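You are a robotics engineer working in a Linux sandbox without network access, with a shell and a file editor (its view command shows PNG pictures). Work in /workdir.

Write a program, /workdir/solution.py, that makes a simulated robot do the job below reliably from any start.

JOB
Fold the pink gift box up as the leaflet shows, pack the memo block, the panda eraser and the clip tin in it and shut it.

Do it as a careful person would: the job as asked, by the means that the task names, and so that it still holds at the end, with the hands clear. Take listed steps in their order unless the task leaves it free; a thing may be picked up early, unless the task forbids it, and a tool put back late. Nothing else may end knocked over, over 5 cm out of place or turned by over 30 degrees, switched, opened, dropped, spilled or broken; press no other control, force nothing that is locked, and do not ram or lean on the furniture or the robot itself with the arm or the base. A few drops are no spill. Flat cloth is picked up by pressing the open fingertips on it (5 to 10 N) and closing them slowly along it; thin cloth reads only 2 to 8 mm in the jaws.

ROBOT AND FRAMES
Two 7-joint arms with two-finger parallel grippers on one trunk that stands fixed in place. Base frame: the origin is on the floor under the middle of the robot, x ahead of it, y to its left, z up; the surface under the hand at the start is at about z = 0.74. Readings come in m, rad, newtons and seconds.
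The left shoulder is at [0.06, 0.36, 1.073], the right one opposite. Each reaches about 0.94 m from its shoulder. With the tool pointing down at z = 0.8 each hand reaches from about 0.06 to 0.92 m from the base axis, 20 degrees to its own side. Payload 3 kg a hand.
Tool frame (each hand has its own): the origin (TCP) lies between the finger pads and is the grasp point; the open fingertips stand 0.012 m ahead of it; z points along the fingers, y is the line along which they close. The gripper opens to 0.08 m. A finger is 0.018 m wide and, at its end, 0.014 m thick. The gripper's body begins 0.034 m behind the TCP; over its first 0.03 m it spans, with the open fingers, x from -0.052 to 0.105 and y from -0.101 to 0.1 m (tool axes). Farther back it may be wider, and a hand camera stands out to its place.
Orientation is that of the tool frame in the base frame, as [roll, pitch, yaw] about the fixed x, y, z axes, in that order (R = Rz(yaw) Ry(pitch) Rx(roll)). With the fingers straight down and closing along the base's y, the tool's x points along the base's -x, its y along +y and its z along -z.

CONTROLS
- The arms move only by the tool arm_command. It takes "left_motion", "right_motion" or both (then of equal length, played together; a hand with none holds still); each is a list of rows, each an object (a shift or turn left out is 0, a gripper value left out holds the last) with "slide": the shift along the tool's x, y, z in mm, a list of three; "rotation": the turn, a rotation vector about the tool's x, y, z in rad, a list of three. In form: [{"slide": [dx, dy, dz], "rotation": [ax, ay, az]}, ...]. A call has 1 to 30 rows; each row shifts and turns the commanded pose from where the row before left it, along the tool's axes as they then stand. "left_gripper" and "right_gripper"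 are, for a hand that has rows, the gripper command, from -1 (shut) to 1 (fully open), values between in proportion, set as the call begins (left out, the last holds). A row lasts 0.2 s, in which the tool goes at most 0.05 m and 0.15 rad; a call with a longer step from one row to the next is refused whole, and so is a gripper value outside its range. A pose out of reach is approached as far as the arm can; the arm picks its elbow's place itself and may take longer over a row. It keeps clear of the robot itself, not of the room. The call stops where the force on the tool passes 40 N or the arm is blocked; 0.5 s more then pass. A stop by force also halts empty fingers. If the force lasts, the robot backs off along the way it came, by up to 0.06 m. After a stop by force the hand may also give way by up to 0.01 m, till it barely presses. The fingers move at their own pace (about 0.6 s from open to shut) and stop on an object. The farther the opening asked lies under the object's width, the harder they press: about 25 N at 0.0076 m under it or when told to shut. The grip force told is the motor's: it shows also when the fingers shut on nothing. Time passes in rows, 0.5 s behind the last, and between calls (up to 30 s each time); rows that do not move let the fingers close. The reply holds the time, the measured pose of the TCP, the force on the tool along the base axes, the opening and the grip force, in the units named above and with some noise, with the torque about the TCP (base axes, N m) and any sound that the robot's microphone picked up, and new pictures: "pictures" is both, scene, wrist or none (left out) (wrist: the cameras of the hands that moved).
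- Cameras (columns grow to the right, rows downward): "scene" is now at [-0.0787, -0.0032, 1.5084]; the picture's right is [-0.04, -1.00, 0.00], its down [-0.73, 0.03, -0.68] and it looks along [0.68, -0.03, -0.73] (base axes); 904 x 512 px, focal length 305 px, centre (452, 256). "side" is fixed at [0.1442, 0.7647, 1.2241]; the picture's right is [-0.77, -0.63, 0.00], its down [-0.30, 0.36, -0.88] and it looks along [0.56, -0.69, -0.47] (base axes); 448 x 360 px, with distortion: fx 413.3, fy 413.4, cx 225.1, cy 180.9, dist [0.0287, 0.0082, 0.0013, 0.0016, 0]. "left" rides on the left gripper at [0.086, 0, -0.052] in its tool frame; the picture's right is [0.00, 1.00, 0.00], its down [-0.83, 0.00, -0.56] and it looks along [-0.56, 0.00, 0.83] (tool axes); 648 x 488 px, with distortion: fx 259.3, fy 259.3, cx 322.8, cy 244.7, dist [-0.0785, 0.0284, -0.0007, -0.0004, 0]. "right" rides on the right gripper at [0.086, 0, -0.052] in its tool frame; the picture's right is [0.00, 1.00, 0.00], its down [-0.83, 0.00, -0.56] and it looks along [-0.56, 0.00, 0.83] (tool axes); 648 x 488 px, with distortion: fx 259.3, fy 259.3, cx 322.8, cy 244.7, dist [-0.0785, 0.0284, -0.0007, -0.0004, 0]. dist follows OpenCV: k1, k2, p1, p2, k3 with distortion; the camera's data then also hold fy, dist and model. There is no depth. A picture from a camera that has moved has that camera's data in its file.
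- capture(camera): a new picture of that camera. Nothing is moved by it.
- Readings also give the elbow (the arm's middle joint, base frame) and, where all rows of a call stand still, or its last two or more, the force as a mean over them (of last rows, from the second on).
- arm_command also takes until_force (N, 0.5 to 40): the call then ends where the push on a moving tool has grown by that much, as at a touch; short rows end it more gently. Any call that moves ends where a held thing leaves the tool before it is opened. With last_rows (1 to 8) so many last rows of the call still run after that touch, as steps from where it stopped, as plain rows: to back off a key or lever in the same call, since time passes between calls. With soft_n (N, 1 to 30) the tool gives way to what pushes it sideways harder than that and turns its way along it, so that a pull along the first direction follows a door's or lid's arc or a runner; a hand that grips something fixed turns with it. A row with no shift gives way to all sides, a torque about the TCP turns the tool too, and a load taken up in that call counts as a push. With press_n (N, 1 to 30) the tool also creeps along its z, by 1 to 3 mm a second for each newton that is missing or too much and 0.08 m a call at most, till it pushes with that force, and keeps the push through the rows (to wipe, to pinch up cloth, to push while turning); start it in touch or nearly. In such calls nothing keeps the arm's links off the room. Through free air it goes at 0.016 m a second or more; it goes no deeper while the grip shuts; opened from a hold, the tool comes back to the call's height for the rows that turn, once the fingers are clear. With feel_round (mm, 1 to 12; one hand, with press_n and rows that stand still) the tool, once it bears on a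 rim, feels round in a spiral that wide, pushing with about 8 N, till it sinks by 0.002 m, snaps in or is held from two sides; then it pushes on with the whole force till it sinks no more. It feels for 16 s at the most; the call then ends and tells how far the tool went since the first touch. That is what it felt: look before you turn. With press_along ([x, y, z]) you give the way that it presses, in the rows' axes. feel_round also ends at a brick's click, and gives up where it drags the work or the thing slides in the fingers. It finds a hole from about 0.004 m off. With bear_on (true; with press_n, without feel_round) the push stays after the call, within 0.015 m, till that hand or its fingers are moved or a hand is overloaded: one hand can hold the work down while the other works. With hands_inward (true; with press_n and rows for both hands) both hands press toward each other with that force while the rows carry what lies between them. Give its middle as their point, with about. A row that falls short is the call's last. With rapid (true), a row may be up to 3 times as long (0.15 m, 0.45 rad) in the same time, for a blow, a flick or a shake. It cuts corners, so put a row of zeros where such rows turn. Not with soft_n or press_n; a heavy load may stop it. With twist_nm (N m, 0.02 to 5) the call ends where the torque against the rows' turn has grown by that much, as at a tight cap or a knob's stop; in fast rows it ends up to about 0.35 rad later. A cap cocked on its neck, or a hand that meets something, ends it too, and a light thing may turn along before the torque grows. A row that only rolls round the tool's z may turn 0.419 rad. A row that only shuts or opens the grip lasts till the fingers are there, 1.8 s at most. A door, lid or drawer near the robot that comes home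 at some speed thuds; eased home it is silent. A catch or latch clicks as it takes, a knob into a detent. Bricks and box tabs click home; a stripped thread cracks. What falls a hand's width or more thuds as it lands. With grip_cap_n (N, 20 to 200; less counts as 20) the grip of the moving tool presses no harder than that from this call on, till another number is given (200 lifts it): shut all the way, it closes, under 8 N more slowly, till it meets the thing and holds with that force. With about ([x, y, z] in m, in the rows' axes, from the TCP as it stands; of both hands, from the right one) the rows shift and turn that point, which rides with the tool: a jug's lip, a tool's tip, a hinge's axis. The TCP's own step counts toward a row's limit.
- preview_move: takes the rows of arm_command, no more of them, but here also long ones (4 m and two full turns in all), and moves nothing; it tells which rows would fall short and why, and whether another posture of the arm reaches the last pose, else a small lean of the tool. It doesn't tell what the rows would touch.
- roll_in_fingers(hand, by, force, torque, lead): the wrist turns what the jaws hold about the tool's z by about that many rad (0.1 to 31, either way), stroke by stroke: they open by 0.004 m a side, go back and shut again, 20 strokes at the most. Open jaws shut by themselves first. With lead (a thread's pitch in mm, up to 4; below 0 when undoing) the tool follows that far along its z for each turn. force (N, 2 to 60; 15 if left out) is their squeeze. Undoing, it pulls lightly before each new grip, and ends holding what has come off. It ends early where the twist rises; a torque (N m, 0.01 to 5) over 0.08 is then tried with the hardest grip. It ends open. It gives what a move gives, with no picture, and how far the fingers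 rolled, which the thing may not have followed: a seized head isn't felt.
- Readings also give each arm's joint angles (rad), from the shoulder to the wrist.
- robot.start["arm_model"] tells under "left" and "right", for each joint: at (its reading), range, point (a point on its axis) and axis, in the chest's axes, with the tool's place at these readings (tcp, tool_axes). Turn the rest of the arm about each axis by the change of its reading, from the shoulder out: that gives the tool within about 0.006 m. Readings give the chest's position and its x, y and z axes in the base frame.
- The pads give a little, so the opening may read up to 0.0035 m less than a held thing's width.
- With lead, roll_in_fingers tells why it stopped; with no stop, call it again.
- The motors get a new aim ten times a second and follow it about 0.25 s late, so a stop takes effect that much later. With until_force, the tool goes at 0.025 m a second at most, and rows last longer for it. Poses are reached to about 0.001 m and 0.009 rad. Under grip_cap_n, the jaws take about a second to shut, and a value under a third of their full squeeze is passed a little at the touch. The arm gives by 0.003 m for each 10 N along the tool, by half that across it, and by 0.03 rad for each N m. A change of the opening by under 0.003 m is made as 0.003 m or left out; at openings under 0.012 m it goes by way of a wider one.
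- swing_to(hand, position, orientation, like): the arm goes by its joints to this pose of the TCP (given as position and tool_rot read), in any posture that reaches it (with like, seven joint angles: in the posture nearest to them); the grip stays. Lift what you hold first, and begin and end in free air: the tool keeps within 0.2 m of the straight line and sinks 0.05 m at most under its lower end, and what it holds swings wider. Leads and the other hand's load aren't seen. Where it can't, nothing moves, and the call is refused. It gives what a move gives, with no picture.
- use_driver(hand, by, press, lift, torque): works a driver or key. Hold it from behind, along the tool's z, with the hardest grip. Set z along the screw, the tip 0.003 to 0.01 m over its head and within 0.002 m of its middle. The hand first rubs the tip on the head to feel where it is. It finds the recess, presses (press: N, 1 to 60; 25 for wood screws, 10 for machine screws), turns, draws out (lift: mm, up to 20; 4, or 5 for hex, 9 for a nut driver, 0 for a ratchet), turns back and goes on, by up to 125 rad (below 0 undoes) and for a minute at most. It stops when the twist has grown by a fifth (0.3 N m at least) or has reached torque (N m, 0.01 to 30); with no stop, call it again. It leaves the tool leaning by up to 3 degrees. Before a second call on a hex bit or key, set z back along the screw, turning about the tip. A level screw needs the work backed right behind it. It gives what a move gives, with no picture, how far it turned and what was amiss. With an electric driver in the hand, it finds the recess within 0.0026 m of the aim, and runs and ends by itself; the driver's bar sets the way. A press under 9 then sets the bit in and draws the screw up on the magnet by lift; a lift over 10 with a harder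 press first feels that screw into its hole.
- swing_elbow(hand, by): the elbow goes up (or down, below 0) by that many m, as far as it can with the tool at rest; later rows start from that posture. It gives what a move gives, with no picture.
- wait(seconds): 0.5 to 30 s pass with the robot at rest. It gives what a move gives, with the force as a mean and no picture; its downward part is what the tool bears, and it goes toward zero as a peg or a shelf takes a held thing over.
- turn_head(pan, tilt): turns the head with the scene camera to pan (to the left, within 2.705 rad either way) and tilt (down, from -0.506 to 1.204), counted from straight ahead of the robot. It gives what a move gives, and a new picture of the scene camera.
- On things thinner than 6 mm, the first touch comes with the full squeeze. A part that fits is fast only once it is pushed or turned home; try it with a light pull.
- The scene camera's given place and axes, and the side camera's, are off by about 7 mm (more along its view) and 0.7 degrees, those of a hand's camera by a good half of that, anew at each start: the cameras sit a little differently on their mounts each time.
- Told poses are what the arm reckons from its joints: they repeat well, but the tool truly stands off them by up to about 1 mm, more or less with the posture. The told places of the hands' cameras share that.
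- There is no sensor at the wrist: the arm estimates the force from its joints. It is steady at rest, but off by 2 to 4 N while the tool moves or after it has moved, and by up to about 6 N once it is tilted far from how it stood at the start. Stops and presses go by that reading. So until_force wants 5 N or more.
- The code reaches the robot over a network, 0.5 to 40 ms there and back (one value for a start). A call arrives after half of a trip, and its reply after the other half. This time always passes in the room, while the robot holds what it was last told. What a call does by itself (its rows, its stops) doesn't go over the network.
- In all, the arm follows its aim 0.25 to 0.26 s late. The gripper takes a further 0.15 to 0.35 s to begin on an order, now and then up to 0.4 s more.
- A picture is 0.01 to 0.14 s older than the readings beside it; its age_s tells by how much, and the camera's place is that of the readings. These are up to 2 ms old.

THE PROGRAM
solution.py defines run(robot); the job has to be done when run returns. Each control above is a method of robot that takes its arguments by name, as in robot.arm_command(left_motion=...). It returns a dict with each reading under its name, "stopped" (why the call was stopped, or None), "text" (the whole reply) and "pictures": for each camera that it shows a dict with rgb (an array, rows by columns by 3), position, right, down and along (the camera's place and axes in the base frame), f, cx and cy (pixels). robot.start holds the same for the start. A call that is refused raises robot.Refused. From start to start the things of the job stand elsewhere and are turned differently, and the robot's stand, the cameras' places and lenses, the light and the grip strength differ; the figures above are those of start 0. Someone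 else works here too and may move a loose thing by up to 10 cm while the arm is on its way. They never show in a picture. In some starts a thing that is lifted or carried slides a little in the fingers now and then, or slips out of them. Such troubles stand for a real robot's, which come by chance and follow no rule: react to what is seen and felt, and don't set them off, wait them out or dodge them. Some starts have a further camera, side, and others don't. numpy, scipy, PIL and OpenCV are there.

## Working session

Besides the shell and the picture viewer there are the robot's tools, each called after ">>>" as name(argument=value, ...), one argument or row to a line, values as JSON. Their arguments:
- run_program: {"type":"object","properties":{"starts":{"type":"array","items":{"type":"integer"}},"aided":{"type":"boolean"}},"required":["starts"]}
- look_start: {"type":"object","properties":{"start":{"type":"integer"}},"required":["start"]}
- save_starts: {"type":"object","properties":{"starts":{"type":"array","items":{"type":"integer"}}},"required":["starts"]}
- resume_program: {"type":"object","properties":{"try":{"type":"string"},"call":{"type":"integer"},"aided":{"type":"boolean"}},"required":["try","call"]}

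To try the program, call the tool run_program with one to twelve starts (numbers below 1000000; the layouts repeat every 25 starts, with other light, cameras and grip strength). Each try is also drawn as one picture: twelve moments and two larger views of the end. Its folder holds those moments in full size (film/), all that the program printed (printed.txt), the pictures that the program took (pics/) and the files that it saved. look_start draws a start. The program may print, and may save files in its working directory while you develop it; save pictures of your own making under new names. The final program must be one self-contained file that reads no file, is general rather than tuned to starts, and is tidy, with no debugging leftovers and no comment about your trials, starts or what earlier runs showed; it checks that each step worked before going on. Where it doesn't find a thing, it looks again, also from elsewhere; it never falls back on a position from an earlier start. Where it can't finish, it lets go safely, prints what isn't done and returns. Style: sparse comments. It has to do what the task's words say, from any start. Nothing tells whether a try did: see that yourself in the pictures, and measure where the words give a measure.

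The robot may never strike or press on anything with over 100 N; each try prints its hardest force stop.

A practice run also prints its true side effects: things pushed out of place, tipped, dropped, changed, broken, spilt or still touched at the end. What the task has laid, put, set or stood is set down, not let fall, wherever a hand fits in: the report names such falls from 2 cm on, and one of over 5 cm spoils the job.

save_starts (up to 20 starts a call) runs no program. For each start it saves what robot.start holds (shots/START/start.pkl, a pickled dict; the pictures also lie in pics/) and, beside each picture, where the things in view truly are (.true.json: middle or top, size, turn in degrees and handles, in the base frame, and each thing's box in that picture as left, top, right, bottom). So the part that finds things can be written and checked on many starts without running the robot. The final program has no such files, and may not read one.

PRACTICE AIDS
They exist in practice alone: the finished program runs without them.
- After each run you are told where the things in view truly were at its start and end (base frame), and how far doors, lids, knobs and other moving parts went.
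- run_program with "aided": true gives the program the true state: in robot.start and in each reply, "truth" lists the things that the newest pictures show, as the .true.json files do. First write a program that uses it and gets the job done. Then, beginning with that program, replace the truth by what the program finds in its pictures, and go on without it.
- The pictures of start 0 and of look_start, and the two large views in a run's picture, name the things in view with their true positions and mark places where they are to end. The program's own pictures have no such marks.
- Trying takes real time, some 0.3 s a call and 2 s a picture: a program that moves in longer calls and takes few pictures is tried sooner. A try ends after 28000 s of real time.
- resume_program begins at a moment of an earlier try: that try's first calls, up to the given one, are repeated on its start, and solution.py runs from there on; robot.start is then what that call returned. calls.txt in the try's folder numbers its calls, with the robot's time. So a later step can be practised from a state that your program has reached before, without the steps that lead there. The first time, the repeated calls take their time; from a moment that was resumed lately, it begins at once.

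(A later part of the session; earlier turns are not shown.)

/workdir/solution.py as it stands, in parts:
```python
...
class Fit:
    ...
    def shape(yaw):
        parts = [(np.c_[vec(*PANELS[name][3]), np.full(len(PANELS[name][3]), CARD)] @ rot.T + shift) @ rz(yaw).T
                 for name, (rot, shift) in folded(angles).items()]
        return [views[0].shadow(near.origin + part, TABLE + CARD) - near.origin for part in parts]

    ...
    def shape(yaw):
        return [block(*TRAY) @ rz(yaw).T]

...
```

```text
truly, at the end (base frame, m): pink gift box middle [0.56, 0.077, 0.741], turned 0.0 degrees; memo block middle [0.595, 0.091, 0.752], turned 90.0 degrees; pink gift box inside top [0.56, 0.078, 0.743], turned 0.0 degrees; panda eraser middle [0.577, 0.041, 0.751], turned -179.0 degrees; clip tin middle [0.521, 0.089, 0.752], turned 46.0 degrees; pink gift box wall top middle [0.561, -0.002, 0.791], turned to 81.2 degrees (shut 90.0, open 0.0); pink gift box front wall middle [0.561, -0.005, 0.766], turned to 89.5 degrees (shut 90.0, open 0.0); pink gift box inner wall middle [0.561, 0.002, 0.767], turned to 97.9 degrees (shut 90.0, open 0.0); pink gift box lid flap middle [0.561, 0.006, 0.765], turned to 85.3 degrees (shut 90.0, open 0.0); pink gift box left front ear middle [0.499, -0.002, 0.766], turned to 89.6 degrees (shut 90.0, open 0.0); pink gift box right front ear middle [0.623, -0.001, 0.766], turned to 89.6 degrees (shut 90.0, open 0.0); pink gift box lid middle [0.56, 0.084, 0.788], turned to 94.3 degrees (shut 90.0, open 0.0); pink gift box left lid wing middle [0.473, 0.081, 0.769], turned to 88.9 degrees (shut 90.0, open 0.0); pink gift box left side middle [0.469, 0.076, 0.766], turned to 89.6 degrees (shut 90.0, open 0.0); pink gift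 box left back ear middle [0.496, 0.155, 0.766], turned to 89.7 degrees (shut 90.0, open 0.0); pink gift box back wall middle [0.56, 0.159, 0.766], turned to 87.5 degrees (shut 90.0, open 0.0)
truly, parts that move: pink gift box left back ear turns from 90 (shut) to 0 (open) degrees: 0 at the start, -23.9 to 156.7 on the way, 89.7 at the end; pink gift box left side turns from 90 (shut) to 0 (open) degrees: 0 at the start, -0.1 to 146.5 on the way, 89.6 at the end; pink gift box back wall turns from 90 (shut) to 0 (open) degrees: -0 at the start, -6.4 to 90.5 on the way, 87.5 at the end; pink gift box left lid wing turns from 90 (shut) to 0 (open) degrees: 0 at the start, 0 to 153 on the way, 88.9 at the end; pink gift box lid turns from 90 (shut) to 0 (open) degrees: -0 at the start, -0.4 to 94.3 on the way, 94.3 at the end; pink gift box left front ear turns from 90 (shut) to 0 (open) degrees: -0 at the start, -23.6 to 156.9 on the way, 89.6 at the end; pink gift box front wall turns from 90 (shut) to 0 (open) degrees: -0 at the start, -0.6 to 91.4 on the way, 89.5 at the end; pink gift box right back ear turns from 90 (shut) to 0 (open) degrees: 0 at the start, -24.9 to 156.7 on the way, 89.7 at the end
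The box is folded, packed and shut.

start 44007: the program ran to its end; ended at 1170 s after 610 calls; force stops 0; side effects: none; picture: runs/080_start44007/film.png
truly, at the start (base frame, m): pink gift box middle [0.514, 0.095, 0.741], turned -2.0 degrees; memo block middle [0.516, -0.215, 0.753], turned -65.0 degrees; pink gift box inside top [0.514, 0.097, 0.743], turned -2.0 degrees; panda eraser middle [0.59, -0.186, 0.752], turned -74.0 degrees; clip tin middle [0.434, -0.248, 0.753], turned -68.0 degrees; blue present tray middle [0.508, -0.218, 0.746], turned -158.0 degrees; pink gift box back wall middle [0.517, 0.201, 0.741], turned to -0.0 degrees (shut 90.0, open 0.0); pink gift box right back ear middle [0.633, 0.197, 0.741], turned to 0.0 degrees (shut 90.0, open 0.0); pink gift box lid middle [0.52, 0.302, 0.741], turned to 0.0 degrees (shut 90.0, open 0.0); pink gift box left back ear middle [0.401, 0.204, 0.741], turned to 0.0 degrees (shut 90.0, open 0.0); pink gift box right side middle [0.63, 0.092, 0.741], turned to 0.0 degrees (shut 90.0, open 0.0); pink gift box left side middle [0.398, 0.098, 0.741], turned to 0.0 degrees (shut 90.0, open 0.0); pink gift box right lid wing middle [0.626, 0.302, 0.741], turned to 0.0 degrees (shut 90.0, open 0.0); pink gift box left lid wing middle [0.415, 0.308, 0.741], turned to 0.0 degrees (shut 90.0, open 0.0); pink gift box inner wall middle [0.509, -0.067, 0.741], turned to -0.0 degrees (shut 90.0, open 0.0); pink gift box front wall middle [0.511, -0.011, 0.741], turned to -0.0 degrees (shut 90.0, open 0.0)
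truly, at the end (base frame, m): pink gift box middle [0.557, 0.074, 0.741], turned -1.0 degrees; memo block middle [0.592, 0.086, 0.752], turned -91.0 degrees; pink gift box inside top [0.557, 0.075, 0.743], turned -1.0 degrees; panda eraser middle [0.574, 0.036, 0.751], turned 0.0 degrees; clip tin middle [0.519, 0.087, 0.752], turned -83.0 degrees; pink gift box wall top middle [0.557, -0.005, 0.791], turned to 81.3 degrees (shut 90.0, open 0.0); pink gift box front wall middle [0.557, -0.008, 0.766], turned to 89.5 degrees (shut 90.0, open 0.0); pink gift box inner wall middle [0.557, -0.001, 0.767], turned to 98.4 degrees (shut 90.0, open 0.0); pink gift box lid flap middle [0.557, 0.003, 0.765], turned to 84.6 degrees (shut 90.0, open 0.0); pink gift box right front ear middle [0.619, -0.005, 0.766], turned to 89.6 degrees (shut 90.0, open 0.0); pink gift box left front ear middle [0.494, -0.004, 0.766], turned to 89.6 degrees (shut 90.0, open 0.0); blue present tray middle [0.509, -0.219, 0.746], turned -158.0 degrees; pink gift box lid middle [0.557, 0.081, 0.788], turned to 94.4 degrees (shut 90.0, open 0.0); pink gift box left lid wing middle [0.47, 0.079, 0.769], turned to 88.0 degrees (shut 90.0, open 0.0); pink gift box left side middle [0.466, 0.075, 0.766], turned to 89.5 degrees (shut 90.0, open 0.0); pink gift box left back ear middle [0.494, 0.153, 0.766], turned to 89.7 degrees (shut 90.0, open 0.0)
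truly, parts that move: pink gift box back wall turns from 90 (shut) to 0 (open) degrees: -0 at the start, -9 to 90.6 on the way, 87.6 at the end; pink gift box right back ear turns from 90 (shut) to 0 (open) degrees: 0 at the start, -23.2 to 158.2 on the way, 89.7 at the end; pink gift box lid turns from 90 (shut) to 0 (open) degrees: 0 at the start, -3 to 94.4 on the way, 94.4 at the end; pink gift box left back ear turns from 90 (shut) to 0 (open) degrees: 0 at the start, -28.1 to 158.3 on the way, 89.7 at the end; pink gift box right side turns from 90 (shut) to 0 (open) degrees: 0 at the start, 0 to 146.3 on the way, 89.5 at the end; pink gift box left side turns from 90 (shut) to 0 (open) degrees: 0 at the start, 0 to 148.3 on the way, 89.5 at the end; pink gift box right lid wing turns from 90 (shut) to 0 (open) degrees: 0 at the start, 0 to 151.7 on the way, 88.2 at the end; pink gift box left lid wing turns from 90 (shut) to 0 (open) degrees: 0 at the start, 0 to 151.4 on the way, 88 at the end
The box is folded, packed and shut.

start 550010: the program ran to its end; ended at 1032 s after 529 calls; force stops 0; side effects: none; picture: runs/080_start550010/film.png
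truly, at the start (base frame, m): pink gift box middle [0.653, 0.103, 0.741], turned 32.0 degrees; memo block middle [0.691, -0.247, 0.753], turned 86.0 degrees; pink gift box inside top [0.652, 0.105, 0.743], turned 32.0 degrees; panda eraser middle [0.611, -0.237, 0.752], turned 77.0 degrees; clip tin middle [0.778, -0.257, 0.753], turned 83.0 degrees; pink gift box right back ear middle [0.695, 0.255, 0.741], turned to 0.0 degrees (shut 90.0, open 0.0); pink gift box back wall middle [0.596, 0.194, 0.741], turned to -0.0 degrees (shut 90.0, open 0.0); blue present tray middle [0.699, -0.248, 0.746], turned -7.0 degrees; pink gift box right lid wing middle [0.631, 0.338, 0.741], turned to 0.0 degrees (shut 90.0, open 0.0); pink gift box right side middle [0.751, 0.165, 0.741], turned to -0.0 degrees (shut 90.0, open 0.0); pink gift box lid middle [0.543, 0.279, 0.741], turned to -0.0 degrees (shut 90.0, open 0.0); pink gift box left back ear middle [0.498, 0.132, 0.741], turned to 0.0 degrees (shut 90.0, open 0.0); pink gift box left lid wing middle [0.451, 0.226, 0.741], turned to 0.0 degrees (shut 90.0, open 0.0); pink gift box lid flap middle [0.492, 0.361, 0.741], turned to 0.0 degrees (shut 90.0, open 0.0); pink gift box left side middle [0.554, 0.042, 0.741], turned to 0.0 degrees (shut 90.0, open 0.0); pink gift box right front ear middle [0.808, 0.074, 0.741], turned to -0.0 degrees (shut 90.0, open 0.0)
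truly, at the end (base frame, m): pink gift box middle [0.604, 0.074, 0.741], turned -1.0 degrees; memo block middle [0.642, 0.087, 0.752], turned 89.0 degrees; pink gift box inside top [0.604, 0.076, 0.743], turned -1.0 degrees; panda eraser middle [0.622, 0.038, 0.751], turned 179.0 degrees; clip tin middle [0.567, 0.088, 0.752], turned 69.0 degrees; pink gift box wall top middle [0.603, -0.004, 0.791], turned to 80.3 degrees (shut 90.0, open 0.0); pink gift box front wall middle [0.603, -0.008, 0.766], turned to 89.5 degrees (shut 90.0, open 0.0); pink gift box inner wall middle [0.603, 0.0, 0.768], turned to 98.7 degrees (shut 90.0, open 0.0); pink gift box lid flap middle [0.603, 0.004, 0.766], turned to 85.6 degrees (shut 90.0, open 0.0); pink gift box right front ear middle [0.665, -0.005, 0.766], turned to 89.6 degrees (shut 90.0, open 0.0); pink gift box left front ear middle [0.54, -0.003, 0.766], turned to 89.6 degrees (shut 90.0, open 0.0); pink gift box lid middle [0.604, 0.081, 0.788], turned to 94.1 degrees (shut 90.0, open 0.0); pink gift box left lid wing middle [0.517, 0.08, 0.769], turned to 88.6 degrees (shut 90.0, open 0.0); blue present tray middle [0.699, -0.248, 0.746], turned -7.0 degrees; pink gift box left side middle [0.512, 0.076, 0.766], turned to 89.5 degrees (shut 90.0, open 0.0); pink gift box left back ear middle [0.541, 0.154, 0.766], turned to 89.8 degrees (shut 90.0, open 0.0)
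truly, parts that move: pink gift box right back ear turns from 90 (shut) to 0 (open) degrees: 0 at the start, -20 to 157.4 on the way, 89.8 at the end; pink gift box back wall turns from 90 (shut) to 0 (open) degrees: -0 at the start, -7.2 to 90.5 on the way, 87.6 at the end; pink gift box right lid wing turns from 90 (shut) to 0 (open) degrees: 0 at the start, 0 to 150.8 on the way, 87.8 at the end; pink gift box right side turns from 90 (shut) to 0 (open) degrees: -0 at the start, -0 to 145.1 on the way, 89.5 at the end; pink gift box lid turns from 90 (shut) to 0 (open) degrees: -0 at the start, -0.3 to 94.1 on the way, 94.1 at the end; pink gift box left back ear turns from 90 (shut) to 0 (open) degrees: 0 at the start, -23.1 to 156.7 on the way, 89.8 at the end; pink gift box left lid wing turns from 90 (shut) to 0 (open) degrees: 0 at the start, 0 to 152.2 on the way, 88.6 at the end; pink gift box lid flap turns from 90 (shut) to 0 (open) degrees: 0 at the start, 0 to 101.5 on the way, 85.6 at the end
The box is folded, packed and shut.

start 6611: the program ran to its end; ended at 1133 s after 582 calls; force stops 0; side effects: none; picture: runs/080_start6611/film.png
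truly, at the start (base frame, m): pink gift box middle [0.497, 0.073, 0.741], turned -23.0 degrees; memo block middle [0.553, -0.297, 0.753], turned 63.0 degrees; pink gift box inside top [0.498, 0.074, 0.743], turned -23.0 degrees; panda eraser middle [0.484, -0.257, 0.752], turned 54.0 degrees; clip tin middle [0.629, -0.341, 0.753], turned 60.0 degrees; blue present tray middle [0.56, -0.301, 0.746], turned -30.0 degrees; pink gift box right back ear middle [0.645, 0.125, 0.741], turned to 0.0 degrees (shut 90.0, open 0.0); gift box leaflet middle [0.866, 0.043, 0.873], turned -88.0 degrees; pink gift box right lid wing middle [0.677, 0.225, 0.741], turned to 0.0 degrees (shut 90.0, open 0.0); pink gift box right side middle [0.604, 0.028, 0.741], turned to 0.0 degrees (shut 90.0, open 0.0); pink gift box back wall middle [0.539, 0.171, 0.741], turned to -0.0 degrees (shut 90.0, open 0.0); pink gift box lid middle [0.578, 0.264, 0.741], turned to 0.0 degrees (shut 90.0, open 0.0); pink gift box inner wall middle [0.434, -0.076, 0.741], turned to 0.0 degrees (shut 90.0, open 0.0); pink gift box right front ear middle [0.562, -0.071, 0.741], turned to -0.0 degrees (shut 90.0, open 0.0); pink gift box lid flap middle [0.616, 0.353, 0.741], turned to 0.0 degrees (shut 90.0, open 0.0); pink gift box wall top middle [0.445, -0.051, 0.741], turned to -0.0 degrees (shut 90.0, open 0.0)
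truly, at the end (base frame, m): pink gift box middle [0.556, 0.072, 0.741], turned -1.0 degrees; memo block middle [0.59, 0.085, 0.752], turned 89.0 degrees; pink gift box inside top [0.556, 0.073, 0.743], turned -1.0 degrees; panda eraser middle [0.573, 0.035, 0.751], turned 180.0 degrees; clip tin middle [0.521, 0.086, 0.752], turned 61.0 degrees; pink gift box wall top middle [0.555, -0.007, 0.791], turned to 80.0 degrees (shut 90.0, open 0.0); pink gift box front wall middle [0.555, -0.01, 0.766], turned to 89.5 degrees (shut 90.0, open 0.0); pink gift box inner wall middle [0.555, -0.003, 0.768], turned to 99.1 degrees (shut 90.0, open 0.0); pink gift box lid flap middle [0.555, 0.001, 0.765], turned to 85.5 degrees (shut 90.0, open 0.0); pink gift box left front ear middle [0.492, -0.006, 0.766], turned to 89.6 degrees (shut 90.0, open 0.0); pink gift box right front ear middle [0.617, -0.008, 0.766], turned to 89.6 degrees (shut 90.0, open 0.0); pink gift box lid middle [0.556, 0.079, 0.788], turned to 94.3 degrees (shut 90.0, open 0.0); pink gift box left lid wing middle [0.469, 0.077, 0.769], turned to 91.5 degrees (shut 90.0, open 0.0); pink gift box left side middle [0.464, 0.073, 0.766], turned to 89.5 degrees (shut 90.0, open 0.0); pink gift box left back ear middle [0.492, 0.151, 0.766], turned to 89.8 degrees (shut 90.0, open 0.0); pink gift box back wall middle [0.556, 0.154, 0.766], turned to 87.6 degrees (shut 90.0, open 0.0)
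truly, parts that move: pink gift box right back ear turns from 90 (shut) to 0 (open) degrees: 0 at the start, -25 to 158 on the way, 89.8 at the end; pink gift box right lid wing turns from 90 (shut) to 0 (open) degrees: 0 at the start, 0 to 152 on the way, 88.3 at the end; pink gift box right side turns from 90 (shut) to 0 (open) degrees: 0 at the start, 0 to 147 on the way, 89.5 at the end; pink gift box back wall turns from 90 (shut) to 0 (open) degrees: -0 at the start, -7.6 to 90.6 on the way, 87.6 at the end; pink gift box lid turns from 90 (shut) to 0 (open) degrees: 0 at the start, -2.2 to 94.3 on the way, 94.3 at the end; pink gift box inner wall turns from 90 (shut) to 0 (open) degrees: 0 at the start, 0 to 108.5 on the way, 99.1 at the end; pink gift box right front ear turns from 90 (shut) to 0 (open) degrees: -0 at the start, -24.7 to 157.6 on the way, 89.6 at the end; pink gift box lid flap turns from 90 (shut) to 0 (open) degrees: 0 at the start, 0 to 99.5 on the way, 85.5 at the end
The box is folded, packed and shut.

start 77012: the program ran to its end; ended at 1111 s after 566 calls; force stops 0; side effects: none; picture: runs/080_start77012/film.png
truly, at the start (base frame, m): pink gift box middle [0.719, 0.289, 0.741], turned 10.0 degrees; memo block middle [0.766, -0.13, 0.753], turned -144.0 degrees; pink gift box inside top [0.718, 0.291, 0.743], turned 10.0 degrees; panda eraser middle [0.81, -0.197, 0.752], turned -153.0 degrees; clip tin middle [0.718, -0.057, 0.753], turned -147.0 degrees; pink gift box left side middle [0.604, 0.27, 0.741], turned to 0.0 degrees (shut 90.0, open 0.0); pink gift box left back ear middle [0.587, 0.374, 0.741], turned to 0.0 degrees (shut 90.0, open 0.0); pink gift box back wall middle [0.701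, 0.394, 0.741], turned to -0.0 degrees (shut 90.0, open 0.0); pink gift box left front ear middle [0.622, 0.164, 0.741], turned to -0.0 degrees (shut 90.0, open 0.0); pink gift box front wall middle [0.736, 0.184, 0.741], turned to -0.0 degrees (shut 90.0, open 0.0); blue present tray middle [0.762, -0.124, 0.746], turned 123.0 degrees; pink gift box left lid wing middle [0.579, 0.479, 0.741], turned to 0.0 degrees (shut 90.0, open 0.0); pink gift box wall top middle [0.741, 0.157, 0.741], turned to -0.0 degrees (shut 90.0, open 0.0); pink gift box lid middle [0.684, 0.493, 0.741], turned to 0.0 degrees (shut 90.0, open 0.0); pink gift box right side middle [0.833, 0.308, 0.741], turned to 0.0 degrees (shut 90.0, open 0.0); pink gift box inner wall middle [0.745, 0.13, 0.741], turned to -0.0 degrees (shut 90.0, open 0.0)
truly, at the end (base frame, m): pink gift box middle [0.61, 0.156, 0.741], turned 1.0 degrees; memo block middle [0.644, 0.171, 0.752], turned -179.0 degrees; pink gift box inside top [0.61, 0.158, 0.743], turned 1.0 degrees; panda eraser middle [0.629, 0.119, 0.751], turned -179.0 degrees; clip tin middle [0.574, 0.17, 0.752], turned -147.0 degrees; pink gift box wall top middle [0.611, 0.078, 0.791], turned to 80.1 degrees (shut 90.0, open 0.0); pink gift box front wall middle [0.611, 0.074, 0.766], turned to 89.5 degrees (shut 90.0, open 0.0); pink gift box inner wall middle [0.611, 0.082, 0.768], turned to 98.9 degrees (shut 90.0, open 0.0); pink gift box lid flap middle [0.611, 0.086, 0.765], turned to 85.4 degrees (shut 90.0, open 0.0); pink gift box left front ear middle [0.549, 0.077, 0.766], turned to 89.6 degrees (shut 90.0, open 0.0); pink gift box right front ear middle [0.673, 0.079, 0.766], turned to 89.6 degrees (shut 90.0, open 0.0);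 pink gift box lid middle [0.609, 0.163, 0.788], turned to 94.3 degrees (shut 90.0, open 0.0); pink gift box left lid wing middle [0.522, 0.159, 0.769], turned to 88.4 degrees (shut 90.0, open 0.0); pink gift box left side middle [0.518, 0.155, 0.766], turned to 89.5 degrees (shut 90.0, open 0.0); pink gift box left back ear middle [0.544, 0.233, 0.766], turned to 89.8 degrees (shut 90.0, open 0.0); blue present tray middle [0.761, -0.124, 0.746], turned 123.0 degrees
truly, parts that move: pink gift box left side turns from 90 (shut) to 0 (open) degrees: 0 at the start, -0.1 to 147.1 on the way, 89.5 at the end; pink gift box left back ear turns from 90 (shut) to 0 (open) degrees: 0 at the start, -25.7 to 157.4 on the way, 89.8 at the end; pink gift box back wall turns from 90 (shut) to 0 (open) degrees: -0 at the start, -10.1 to 90.5 on the way, 87.6 at the end; pink gift box left front ear turns from 90 (shut) to 0 (open) degrees: -0 at the start, -25.4 to 156.8 on the way, 89.6 at the end; pink gift box front wall turns from 90 (shut) to 0 (open) degrees: -0 at the start, -1 to 91.5 on the way, 89.5 at the end; pink gift box left lid wing turns from 90 (shut) to 0 (open) degrees: 0 at the start, -2.1 to 152 on the way, 88.4 at the end; pink gift box wall top turns from 90 (shut) to 0 (open) degrees: -0 at the start, -0.4 to 97.4 on the way, 80.1 at the end; pink gift box lid turns from 90 (shut) to 0 (open) degrees: 0 at the start, -2.2 to 94.3 on the way, 94.3 at the end
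The box is folded, packed and shut.

start 880013: the program ran to its end; ended at 988 s after 515 calls; force stops 0; side effects: none; picture: runs/080_start880013/film.png
truly, at the start (base frame, m): pink gift box middle [0.655, 0.239, 0.741], turned 17.0 degrees; memo block middle [0.724, -0.141, 0.753], turned 155.0 degrees; pink gift box inside top [0.654, 0.241, 0.743], turned 17.0 degrees; panda eraser middle [0.687, -0.212, 0.752], turned 146.0 degrees; clip tin middle [0.765, -0.063, 0.753], turned 152.0 degrees; blue present tray middle [0.728, -0.134, 0.746], turned 62.0 degrees; pink gift box left back ear middle [0.513, 0.307, 0.741], turned to 0.0 degrees (shut 90.0, open 0.0); pink gift box left side middle [0.543, 0.206, 0.741], turned to 0.0 degrees (shut 90.0, open 0.0); pink gift box back wall middle [0.624, 0.341, 0.741], turned to -0.0 degrees (shut 90.0, open 0.0); pink gift box left lid wing middle [0.492, 0.41, 0.741], turned to 0.0 degrees (shut 90.0, open 0.0); pink gift box left front ear middle [0.575, 0.103, 0.741], turned to -0.0 degrees (shut 90.0, open 0.0); pink gift box lid middle [0.594, 0.438, 0.741], turned to 0.0 degrees (shut 90.0, open 0.0); pink gift box front wall middle [0.686, 0.138, 0.741], turned to -0.0 degrees (shut 90.0, open 0.0); pink gift box wall top middle [0.694, 0.111, 0.741], turned to -0.0 degrees (shut 90.0, open 0.0); pink gift box inner wall middle [0.702, 0.085, 0.741], turned to 0.0 degrees (shut 90.0, open 0.0); pink gift box right back ear middle [0.735, 0.374, 0.741], turned to 0.0 degrees (shut 90.0, open 0.0)
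truly, at the end (base frame, m): pink gift box middle [0.558, 0.137, 0.741], turned 0.0 degrees; memo block middle [0.593, 0.15, 0.752], turned -180.0 degrees; pink gift box inside top [0.558, 0.139, 0.743], turned 0.0 degrees; panda eraser middle [0.576, 0.103, 0.751], turned 180.0 degrees; clip tin middle [0.521, 0.152, 0.752], turned 128.0 degrees; pink gift box wall top middle [0.558, 0.059, 0.791], turned to 81.1 degrees (shut 90.0, open 0.0); pink gift box front wall middle [0.558, 0.055, 0.766], turned to 89.5 degrees (shut 90.0, open 0.0); pink gift box inner wall middle [0.558, 0.062, 0.767], turned to 98.0 degrees (shut 90.0, open 0.0); pink gift box lid flap middle [0.558, 0.067, 0.764], turned to 84.9 degrees (shut 90.0, open 0.0); pink gift box right front ear middle [0.62, 0.059, 0.766], turned to 89.6 degrees (shut 90.0, open 0.0); pink gift box left front ear middle [0.495, 0.059, 0.766], turned to 89.6 degrees (shut 90.0, open 0.0); pink gift box lid middle [0.558, 0.144, 0.787], turned to 94.8 degrees (shut 90.0, open 0.0); pink gift box left lid wing middle [0.471, 0.142, 0.768], turned to 90.1 degrees (shut 90.0, open 0.0); pink gift box left side middle [0.466, 0.137, 0.766], turned to 89.6 degrees (shut 90.0, open 0.0); pink gift box left back ear middle [0.494, 0.216, 0.766], turned to 89.8 degrees (shut 90.0, open 0.0); pink gift box back wall middle [0.558, 0.22, 0.766], turned to 87.6 degrees (shut 90.0, open 0.0)
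truly, parts that move: pink gift box left back ear turns from 90 (shut) to 0 (open) degrees: 0 at the start, -25.8 to 157.6 on the way, 89.8 at the end; pink gift box left side turns from 90 (shut) to 0 (open) degrees: 0 at the start, 0 to 147.1 on the way, 89.6 at the end; pink gift box back wall turns from 90 (shut) to 0 (open) degrees: -0 at the start, -5.1 to 90.6 on the way, 87.6 at the end; pink gift box left lid wing turns from 90 (shut) to 0 (open) degrees: 0 at the start, 0 to 155.4 on the way, 90.1 at the end; pink gift box left front ear turns from 90 (shut) to 0 (open) degrees: -0 at the start, -25.4 to 157.1 on the way, 89.6 at the end; pink gift box lid turns from 90 (shut) to 0 (open) degrees: 0 at the start, -2.2 to 94.8 on the way, 94.8 at the end; pink gift box front wall turns from 90 (shut) to 0 (open) degrees: -0 at the start, -0.3 to 91.4 on the way, 89.5 at the end; pink gift box wall top turns from 90 (shut) to 0 (open) degrees: -0 at the start, -0.4 to 98.5 on the way, 81.1 at the end
The box is folded, packed and shut.

start 9915: the program ran to its end; ended at 1127 s after 584 calls; force stops 2, the hardest at 40 N; side effects: none; picture: runs/080_start9915/film.png
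truly, at the start (base frame, m): pink gift box middle [0.573, -0.025, 0.741], turned 5.0 degrees; memo block middle [0.601, -0.338, 0.753], turned 67.0 degrees; pink gift box inside top [0.572, -0.023, 0.743], turned 5.0 degrees; panda eraser middle [0.529, -0.303, 0.752], turned 58.0 degrees; clip tin middle [0.68, -0.377, 0.753], turned 64.0 degrees; blue present tray middle [0.608, -0.341, 0.746], turned -26.0 degrees; pink gift box back wall middle [0.563, 0.081, 0.741], turned to -0.0 degrees (shut 90.0, open 0.0); pink gift box left side middle [0.457, -0.035, 0.741], turned to 0.0 degrees (shut 90.0, open 0.0); pink gift box left back ear middle [0.448, 0.07, 0.741], turned to 0.0 degrees (shut 90.0, open 0.0); pink gift box right side middle [0.688, -0.014, 0.741], turned to 0.0 degrees (shut 90.0, open 0.0); pink gift box right back ear middle [0.679, 0.091, 0.741], turned to 0.0 degrees (shut 90.0, open 0.0); pink gift box inner wall middle [0.587, -0.186, 0.741], turned to 0.0 degrees (shut 90.0, open 0.0); pink gift box front wall middle [0.582, -0.131, 0.741], turned to -0.0 degrees (shut 90.0, open 0.0); pink gift box lid middle [0.554, 0.182, 0.741], turned to 0.0 degrees (shut 90.0, open 0.0); pink gift box wall top middle [0.585, -0.158, 0.741], turned to -0.0 degrees (shut 90.0, open 0.0); pink gift box left front ear middle [0.467, -0.142, 0.741], turned to -0.0 degrees (shut 90.0, open 0.0)
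truly, at the end (base frame, m): pink gift box middle [0.562, 0.069, 0.741], turned 0.0 degrees; memo block middle [0.596, 0.083, 0.752], turned 90.0 degrees; pink gift box inside top [0.562, 0.071, 0.743], turned 0.0 degrees; panda eraser middle [0.58, 0.032, 0.751], turned 180.0 degrees; clip tin middle [0.525, 0.084, 0.752], turned 62.0 degrees; pink gift box wall top middle [0.562, -0.009, 0.791], turned to 80.4 degrees (shut 90.0, open 0.0); pink gift box front wall middle [0.562, -0.012, 0.766], turned to 89.5 degrees (shut 90.0, open 0.0); pink gift box inner wall middle [0.562, -0.005, 0.768], turned to 98.7 degrees (shut 90.0, open 0.0); pink gift box lid flap middle [0.562, -0.001, 0.765], turned to 85.4 degrees (shut 90.0, open 0.0); pink gift box left front ear middle [0.5, -0.009, 0.766], turned to 89.6 degrees (shut 90.0, open 0.0); pink gift box right front ear middle [0.625, -0.009, 0.766], turned to 89.6 degrees (shut 90.0, open 0.0); pink gift box lid middle [0.562, 0.076, 0.788], turned to 94.3 degrees (shut 90.0, open 0.0); pink gift box left lid wing middle [0.475, 0.074, 0.769], turned to 88.7 degrees (shut 90.0, open 0.0); pink gift box left side middle [0.471, 0.07, 0.766], turned to 89.6 degrees (shut 90.0, open 0.0); pink gift box left back ear middle [0.498, 0.148, 0.766], turned to 89.7 degrees (shut 90.0, open 0.0); pink gift box back wall middle [0.562, 0.152, 0.766], turned to 87.6 degrees (shut 90.0, open 0.0)
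truly, parts that move: pink gift box back wall turns from 90 (shut) to 0 (open) degrees: -0 at the start, -5.3 to 90.5 on the way, 87.6 at the end; pink gift box left side turns from 90 (shut) to 0 (open) degrees: 0 at the start, 0 to 147.2 on the way, 89.6 at the end; pink gift box left back ear turns from 90 (shut) to 0 (open) degrees: 0 at the start, -26 to 157.1 on the way, 89.7 at the end; pink gift box right side turns from 90 (shut) to 0 (open) degrees: 0 at the start, 0 to 147 on the way, 89.6 at the end; pink gift box right back ear turns from 90 (shut) to 0 (open) degrees: 0 at the start, -25.2 to 157.2 on the way, 89.7 at the end; pink gift box inner wall turns from 90 (shut) to 0 (open) degrees: 0 at the start, 0 to 109.6 on the way, 98.7 at the end; pink gift box front wall turns from 90 (shut) to 0 (open) degrees: -0 at the start, -0.2 to 91.3 on the way, 89.5 at the end; pink gift box lid turns from 90 (shut) to 0 (open) degrees: 0 at the start, -0.2 to 94.3 on the way, 94.3 at the end
The box is folded, packed and shut.
```

```bash
cd /workdir; ls runs/080_start9915 runs/080_start9915/film | head -30; python3 - <<'E'
import cv2,glob,numpy as np
ims=[]
for d in sorted(glob.glob('/workdir/runs/080_*')):
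    im=cv2.imread(d+'/film.png'); h,w=im.shape[:2]; ims.append(im)
print(ims[0].shape)
cv2.imwrite('/workdir/pics/a.png',ims[-1])
E
awk 'length>130' solution.py | wc -l; grep -n "open(\|pickle\|truth\|print(" solution.py; grep -c '#' solution.py; cat dev/fold.py | sed -n 54,230p
```

```text
runs/080_start9915:
calls.txt
film
film.png
pics
printed.txt
solution.py

runs/080_start9915/film:
00_0s.png
01_38s.png
02_88s.png
03_132s.png
04_191s.png
05_265s.png
06_409s.png
07_565s.png
08_700s.png
09_819s.png
10_1011s.png
11_1127s.png
(1000, 1280, 3)
0
1482:            print(f"Stopped: {trouble}. Not done: {', '.join(name for name, _ in steps[done:])}.")
1484:    print("The box is folded, packed and shut.")
29
    """The single strokes. A crease keeps little more than half its bend, so each is bent well past its angle."""

    def pry(self, hand, name, hinge, out, length, axes, angle=50):
        """Lifts a flat panel by its edge, far enough that it stays off the table."""
        tip, preload = pusher(hinge, out, axes), 5
        dip = 0.4 if out[0] < 0 else -0.7       # a push away from the robot bends the arm down by itself
        self.visit(hand, *tip(length + 7, 16), opening=0)
        self.go(hand, tip(length + 7, 6), step=3)
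        ground = 2.4
        if self.angle(name) < 5.5:
            self.go(hand, tip(length + 7, -4), step=0.7, until_force=6)
            ground = self.where(hand)[2] - tip(0, 0)[0][2]
        for low in ground - 0.8 * np.arange(3):
            self.go(hand, tip(length + 7, ground + 1), step=8)
            self.go(hand, tip(length + 7, low + 0.5), step=0.7)
            idle = self.arms.force(hand)
            if not self.go(hand, tip(length - 8, low + 0.5), step=1.5, until_force=6):
                break
        else:
            raise Stuck("the fingertip finds no edge")
        edge = (self.where(hand) - tip(0, 0)[0]) @ out
        self.go(hand, tip(edge + 2, low + 0.5), tip(edge + 2, low + dip), tip(edge - preload, low + dip), step=1.8)
        preload += np.clip((10 - (self.arms.force(hand) - idle) @ self.box.axes @ out) / 2, 0, 2)
        self.go(hand, tip(edge - preload, low + dip + 0.4))
        for part in np.array_split(np.linspace(0, angle, 13)[1:], 3):
            self.go(hand, *[tip(edge - preload - length * (1 - cosd(a)), low + length * sind(a)) for a in part],
                    step=0.09 * length)
        self.arms.wait(1)
        self.go(hand, tip(length + 8, 0.55 * length), step=8)

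    def bend(self, hand, hinge, out, length, axes, angle, dwell):
        tip, below = pusher(hinge, out, axes), 9

        def on(a):
            radius, drop = (length, below) if a <= 90 else (length - below, 0)
            return tip(radius * cosd(a) + 1.5 * sind(a) - 3, 1.5 - 1.5 * cosd(a) + radius * sind(a) - drop)

        self.visit(hand, *tip(length + 6, on(18)[0][2] - tip(0, 0)[0][2]), opening=0)
        for part in np.array_split(np.linspace(18, angle, 18), 2):
            self.go(hand, *[on(a) for a in part], step=7)
        self.arms.wait(dwell)
        self.go(hand, *[on(a) for a in ((angle + 95) / 2, 95) if angle > 90], tip(22, length - below), step=15)

    def tuck_ear(self, hand, side, end, axes):
        """Ploughs an ear round with one finger while the other backs the side wall."""
        def at(inward, along, z=30, opening=34):
            return vec(side * (SIDE - inward + opening / 2), end * (EAR + along + FINGER[0]), z + TIP), axes

        self.visit(hand, *at(-32, 42), opening=34)
        if not self.go(hand, at(-14, 42), at(5, 35.5, 32), at(17, 21, 33.5), at(22, 4, 33.5), at(22, -12, 32),
                       step=5, until_force=12):
            self.go(hand, at(10, 42, 34), step=5)
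            raise Stuck("an ear jams")
        try:
            self.go(hand, at(20, -24, 30, 22), at(18, -38, 30, 20), step=4, opening=20)
            self.arms.wait(5)
        finally:
            self.go(hand, at(19, -20, 30, 20), at(19, 12, 30, 20), step=8)

    def roll_in(self, bias):
        """One finger tips the inner wall over and down while the other keeps the front wall from falling back.

        The front wall stays short of upright, or it would push the ears under the inner wall."""
        hand, wide = "right", 45
        front, top, inner = map(self.angle, ("front", "top", "inner"))

        def behind(tilt, z, opening, gap=0):
            """The outer fingertip so high behind the front wall."""
            slack = (3 - bias) * min(1, tilt / 20) + gap
            corner = -END - 0.7 - slack + opening * cosd(tilt), z + opening * sind(tilt)
            return by_finger(corner, tilt, opening)

        if front > 80 and inner > 80:       # rolled in, with the tabs beside their slots
            self.visit(hand, *behind(0, WALL + 15, 31, 4), opening=31)
            self.go(hand, behind(0, 6, 31, 4), step=3, until_force=12)
            return
        if top + inner < 66:
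            upright = 88 + bias, top, inner, 32, 31
            states = [*np.linspace((front, top, inner, 25, 25), upright, 6),
                      *np.linspace(upright, (85 + bias, 66 - inner, inner, 36, 32), 7)[1:]]
            way_in = [on_inner(*state, wide) for state in states]
            self.visit(hand, way_in[0][0] - 25 * V, way_in[0][1], height=130, opening=wide)
            self.go(hand, *way_in, step=4)
        else:       # the walls are curled enough to be taken straight from behind
            self.visit(hand, *behind(44, 46, wide, 53), height=130, opening=wide)
            self.go(hand, behind(44, 33, wide, 35), behind(44, 34, wide), step=4)
        for tilt, z, opening in ((36, 22, wide), (24, 24, 40), (10, 25, 35)):
            if not self.go(hand, behind(tilt, z, opening), step=2.5, opening=opening, until_force=17):
                self.go(hand, behind(24, 34, wide), behind(36, 36, wide), behind(40, 36, wide, 45), step=6, opening=wide)
                raise Stuck("the inner wall jams")
        for z in (18, 12, 6):
            self.go(hand, behind(0, z, 31), step=2.5, opening=31, until_force=22)

    def pinch_front(self, tilt):
        """Squeezes the two walls together and rocks the tabs into their slots."""
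        hand = "right"
        for _ in range(2):
            self.go(hand, (vec(0, -73, 6 + TIP), ALONG), step=2, opening=0)
        for a in range(5, tilt + 1, 5):
            self.go(hand, (vec(0, -END - 1.5, 8) + rx(a) @ vec(0, 10.5 - 0.28 * a, TIP), rx(a) @ ALONG), step=1)
            self.arms.wait(0.5)
        self.go(hand, (vec(0, -EAR, 7 + TIP), ALONG), step=1)
        self.arms.wait(1)
        self.go(hand, (vec(0, -76, 8 + TIP), ALONG), step=2, opening=31)
        self.arms.wait(1)

    def swing_back(self, *stops):
        """Takes the lid by the flap, and swings it to each (back wall's angle, flap's angle, seconds)."""
        hand, lifted = "left", max(0, self.angle("back") + 0.75 * self.angle("lid"))
        state = lifted, max(70 - lifted, self.angle("flap"))
        point, axes = by_flap(*state)
        aside = V * min(17, 0.6 * (state[1] - self.angle("flap")))
        self.visit(hand, point + aside + 25 * UP, axes, height=point[2] + 80, opening=40)
        self.go(hand, (point + aside, axes), (point - aside / 5, axes), step=5)      # the lid rises as the jaws bend the flap
        try:
            self.arms.grip(hand, 0)
            for *stop, seconds in stops if self.arms.opening(hand) > 0.8 else ():
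                way = np.linspace(state, stop, 2 + int(abs(stop[0] - state[0]) / 4))[1:]
                for part in np.array_split(way, 1 + len(way) // 10):
                    self.go(hand, *[by_flap(*state) for state in part], step=8, slack=25)
                self.arms.wait(seconds)
                state = stop
        finally:
            self.arms.grip(hand, 40)
        point, axes = self.above(hand, 0)
        self.go(hand, (point - 45 * axes[:, 2], axes), step=8)

    def open_lid(self):
        """Pushes a lid that has sprung up well back, or it would come down before the back wall is upright."""
        tip, back, lid = pusher(END * V, -V, LEFT), self.angle("back"), self.angle("lid")
        path = [tip(6 * sind(b + a) - WALL * cosd(b) - 147 * cosd(b + a), WALL * sind(b) + 147 * sind(b + a) + 6 * cosd(b + a))
                for b, a in (*np.linspace((back, lid), (0, lid), 5), *np.linspace((0, lid), (0, 23), 4))]
        self.visit("left", path[0][0] - 55 * V, LEFT, height=260, opening=0)
        self.go("left", *path, step=5, until_force=14)
        self.arms.wait(4)
        self.go("left", path[-3], (path[-4][0] + vec(0, -70, 50), LEFT), step=15)

    def swing_lid(self):
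        """The back wall comes upright before the lid goes down, or the wings would land on the ears."""
        hand = "left"
        self.visit(hand, *on_lid(25, 0, 215), height=260, opening=0)
        self.go(hand, on_lid(25, 0, 130))
        self.go(hand, *[on_lid(a, 0, 128 + a / 30) for a in (45, 60, 75)], step=15)
        if self.go(hand, *[on_lid(90, a, 131 + a / 25) for a in (0, 10, 20, 30, 38)], step=5, until_force=14):
            self.go("right", (vec(0, -130, 70), rx(35) @ RIGHT), (vec(0, -170, 110), rx(45) @ RIGHT), opening=40)
            if self.go(hand, *[on_lid(90, a, 133) for a in (48, 58, 65, 73)], step=5, until_force=14):
                return
        raise Stuck("the lid jams")

    def tuck(self):
        """The left hand takes lid and back wall between its fingers, the right pushes the flap in."""
        low, tip = (pusher(vec(0, 0, 0), -V, rx(tilt) @ RIGHT) for tilt in (45, 33))
        self.go("right", low(73, 152), low(42, 131), opening=44)
        self.go("right", low(42, 106.5), step=6)
        self.go("left", self.above("left", 150))
        point, axes = astride(70)
        self.go("left", (point + vec(0, 39, 70), axes), (point + vec(0, 14, 30), axes), opening=80)
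        if not self.go("left", (point + 9 * V, axes), (point, axes), step=4, until_force=14):
            raise Stuck("the fingers miss the back wall")
        self.go("right", low(57, 130))
        for extra in (0, 2, 4):
            self.go("right", tip(110, 125), tip(98, 103), step=20)
            self.go("right", tip(92, 91), tip(88.5, 85), tip(82, 79.5), tip(74.5, 76), tip(63.5 - extra, 75), step=2)
            for lid, height in ((73, 73), (76, 71), (79, 69)):
                self.go("right", tip(64 - extra, height), step=4)
                self.go("left", astride(lid), step=4)
            self.go("right", tip(81, 74), tip(156, 110), step=15)
            self.go("left", *[astride(lid) for lid in (82, 85, 88, 90, 92, 93)], step=2, until_force=12)
            if self.where("left")[2] < astride(93)[0][2] + 3.5:
                break
            self.go("left", *[astride(lid) for lid in (84, 77, 70)], step=3)        # the flap has stayed outside
        self.arms.wait(3)
        point, axes = self.above("left", 0)
        self.go("left", (point + vec(0, 4, 7), axes), (point + vec(0, 4, 17), axes), (point + vec(0, 4, 100), axes), step=10)
```

View /workdir/pics/a.png

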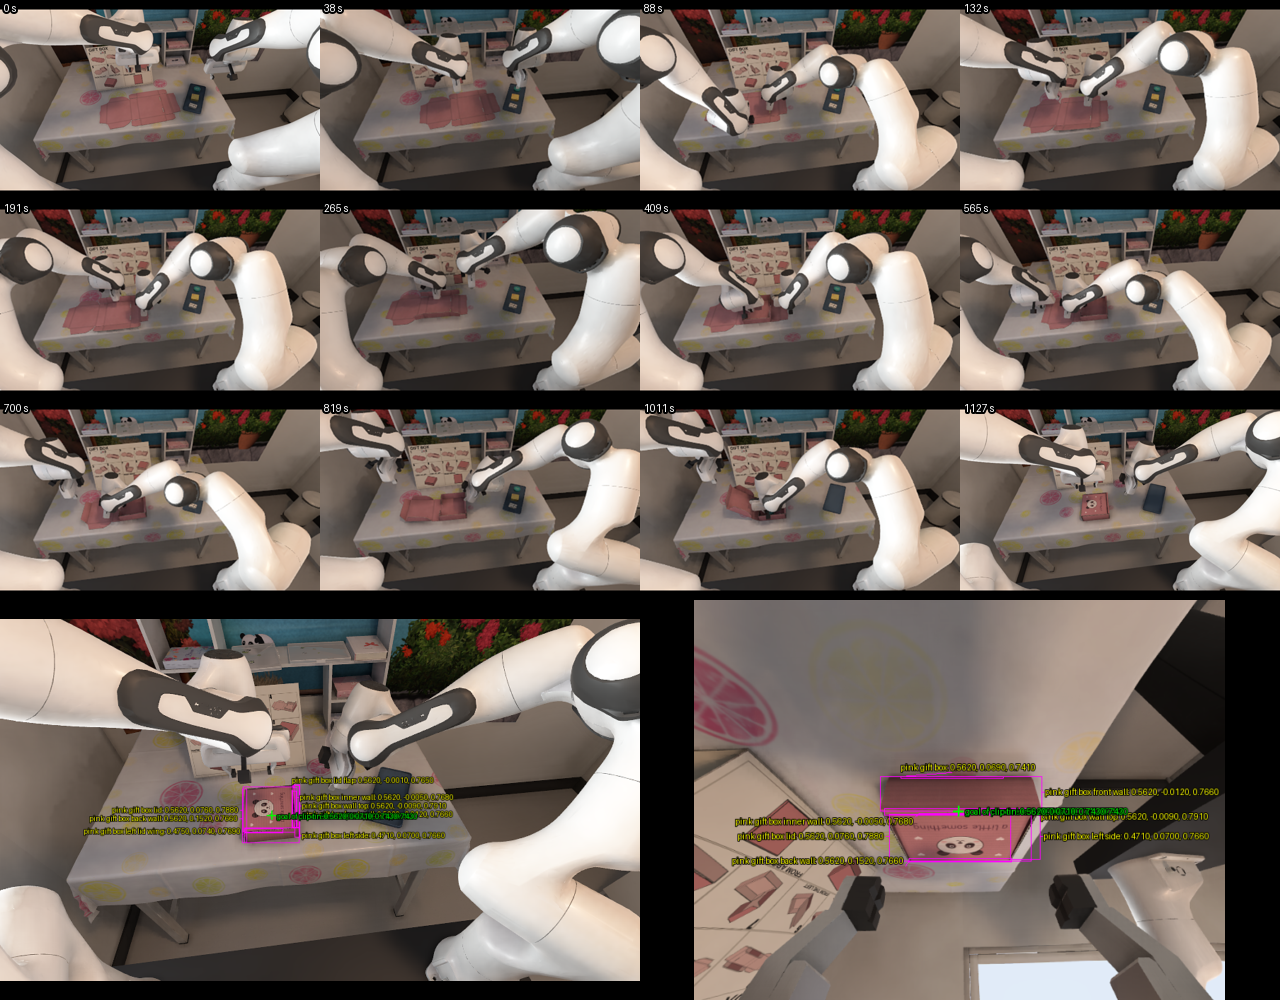

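```bash
cd /workdir; cmp solution.py old/final_080.py && echo same; for d in runs/080_*; do echo -n "$d "; ls $d/pics | grep -v json | sed 's/^[0-9]*_//; s/\..*//' | cut -c1 | tr -d '\n' | tail -c 42; echo; done; ls runs/080_start9915/pics | tail -4; tail -3 runs/080_start9915/calls.txt
```

```text
same
runs/080_start1103 llrrrrrrrlllllllllrllllrrlrrrlrrrlrrrrrlrl
runs/080_start2204 llllrrrrrrrlllllllllrllrrlrrrlrrrlrrrrrlrl
runs/080_start3305 llllllrrrrrrrlllllllllllrrlrrrlrrrlrrrrlrl
runs/080_start44007 lrrrrrrrllllllrlrllllrrlrrlrrrlrrrlrrrrlrl
runs/080_start550010 llllllrrrrrrrlllllllllllrrlrrrlrrrlrrrrlrl
runs/080_start6611 llrrrrrrrllllllrlrllllllrrlrrrlrrrlrrrrlrl
runs/080_start7000 rrrrrrrlllllllllllllrrlrrlrrrlrrrlrrrrrlrl
runs/080_start77012 rrrrrrrlllllllllrllrrlrrrlrrrllrrlrrrrrlrl
runs/080_start80026 lllrrrrrrrllllllrlllrllrrlrrrlrrrlrrrrrlrl
runs/080_start880013 lllllrrrrrrrlllllllllllrrlrrrlrrrlrrrrrlrl
runs/080_start900027 llrrrrrrrrrrlllllllllllrrlrrrlrrrlrrrrrlrl
runs/080_start9915 lrrrrrrrlllllllllllllllrrlrrrlrrrlrrrrrlrl
618_right.json
618_right.png
643_left.json
643_left.png
582 1125.5 s arm_command
583 1126.5 s wait
584 1126.5 s capture
```

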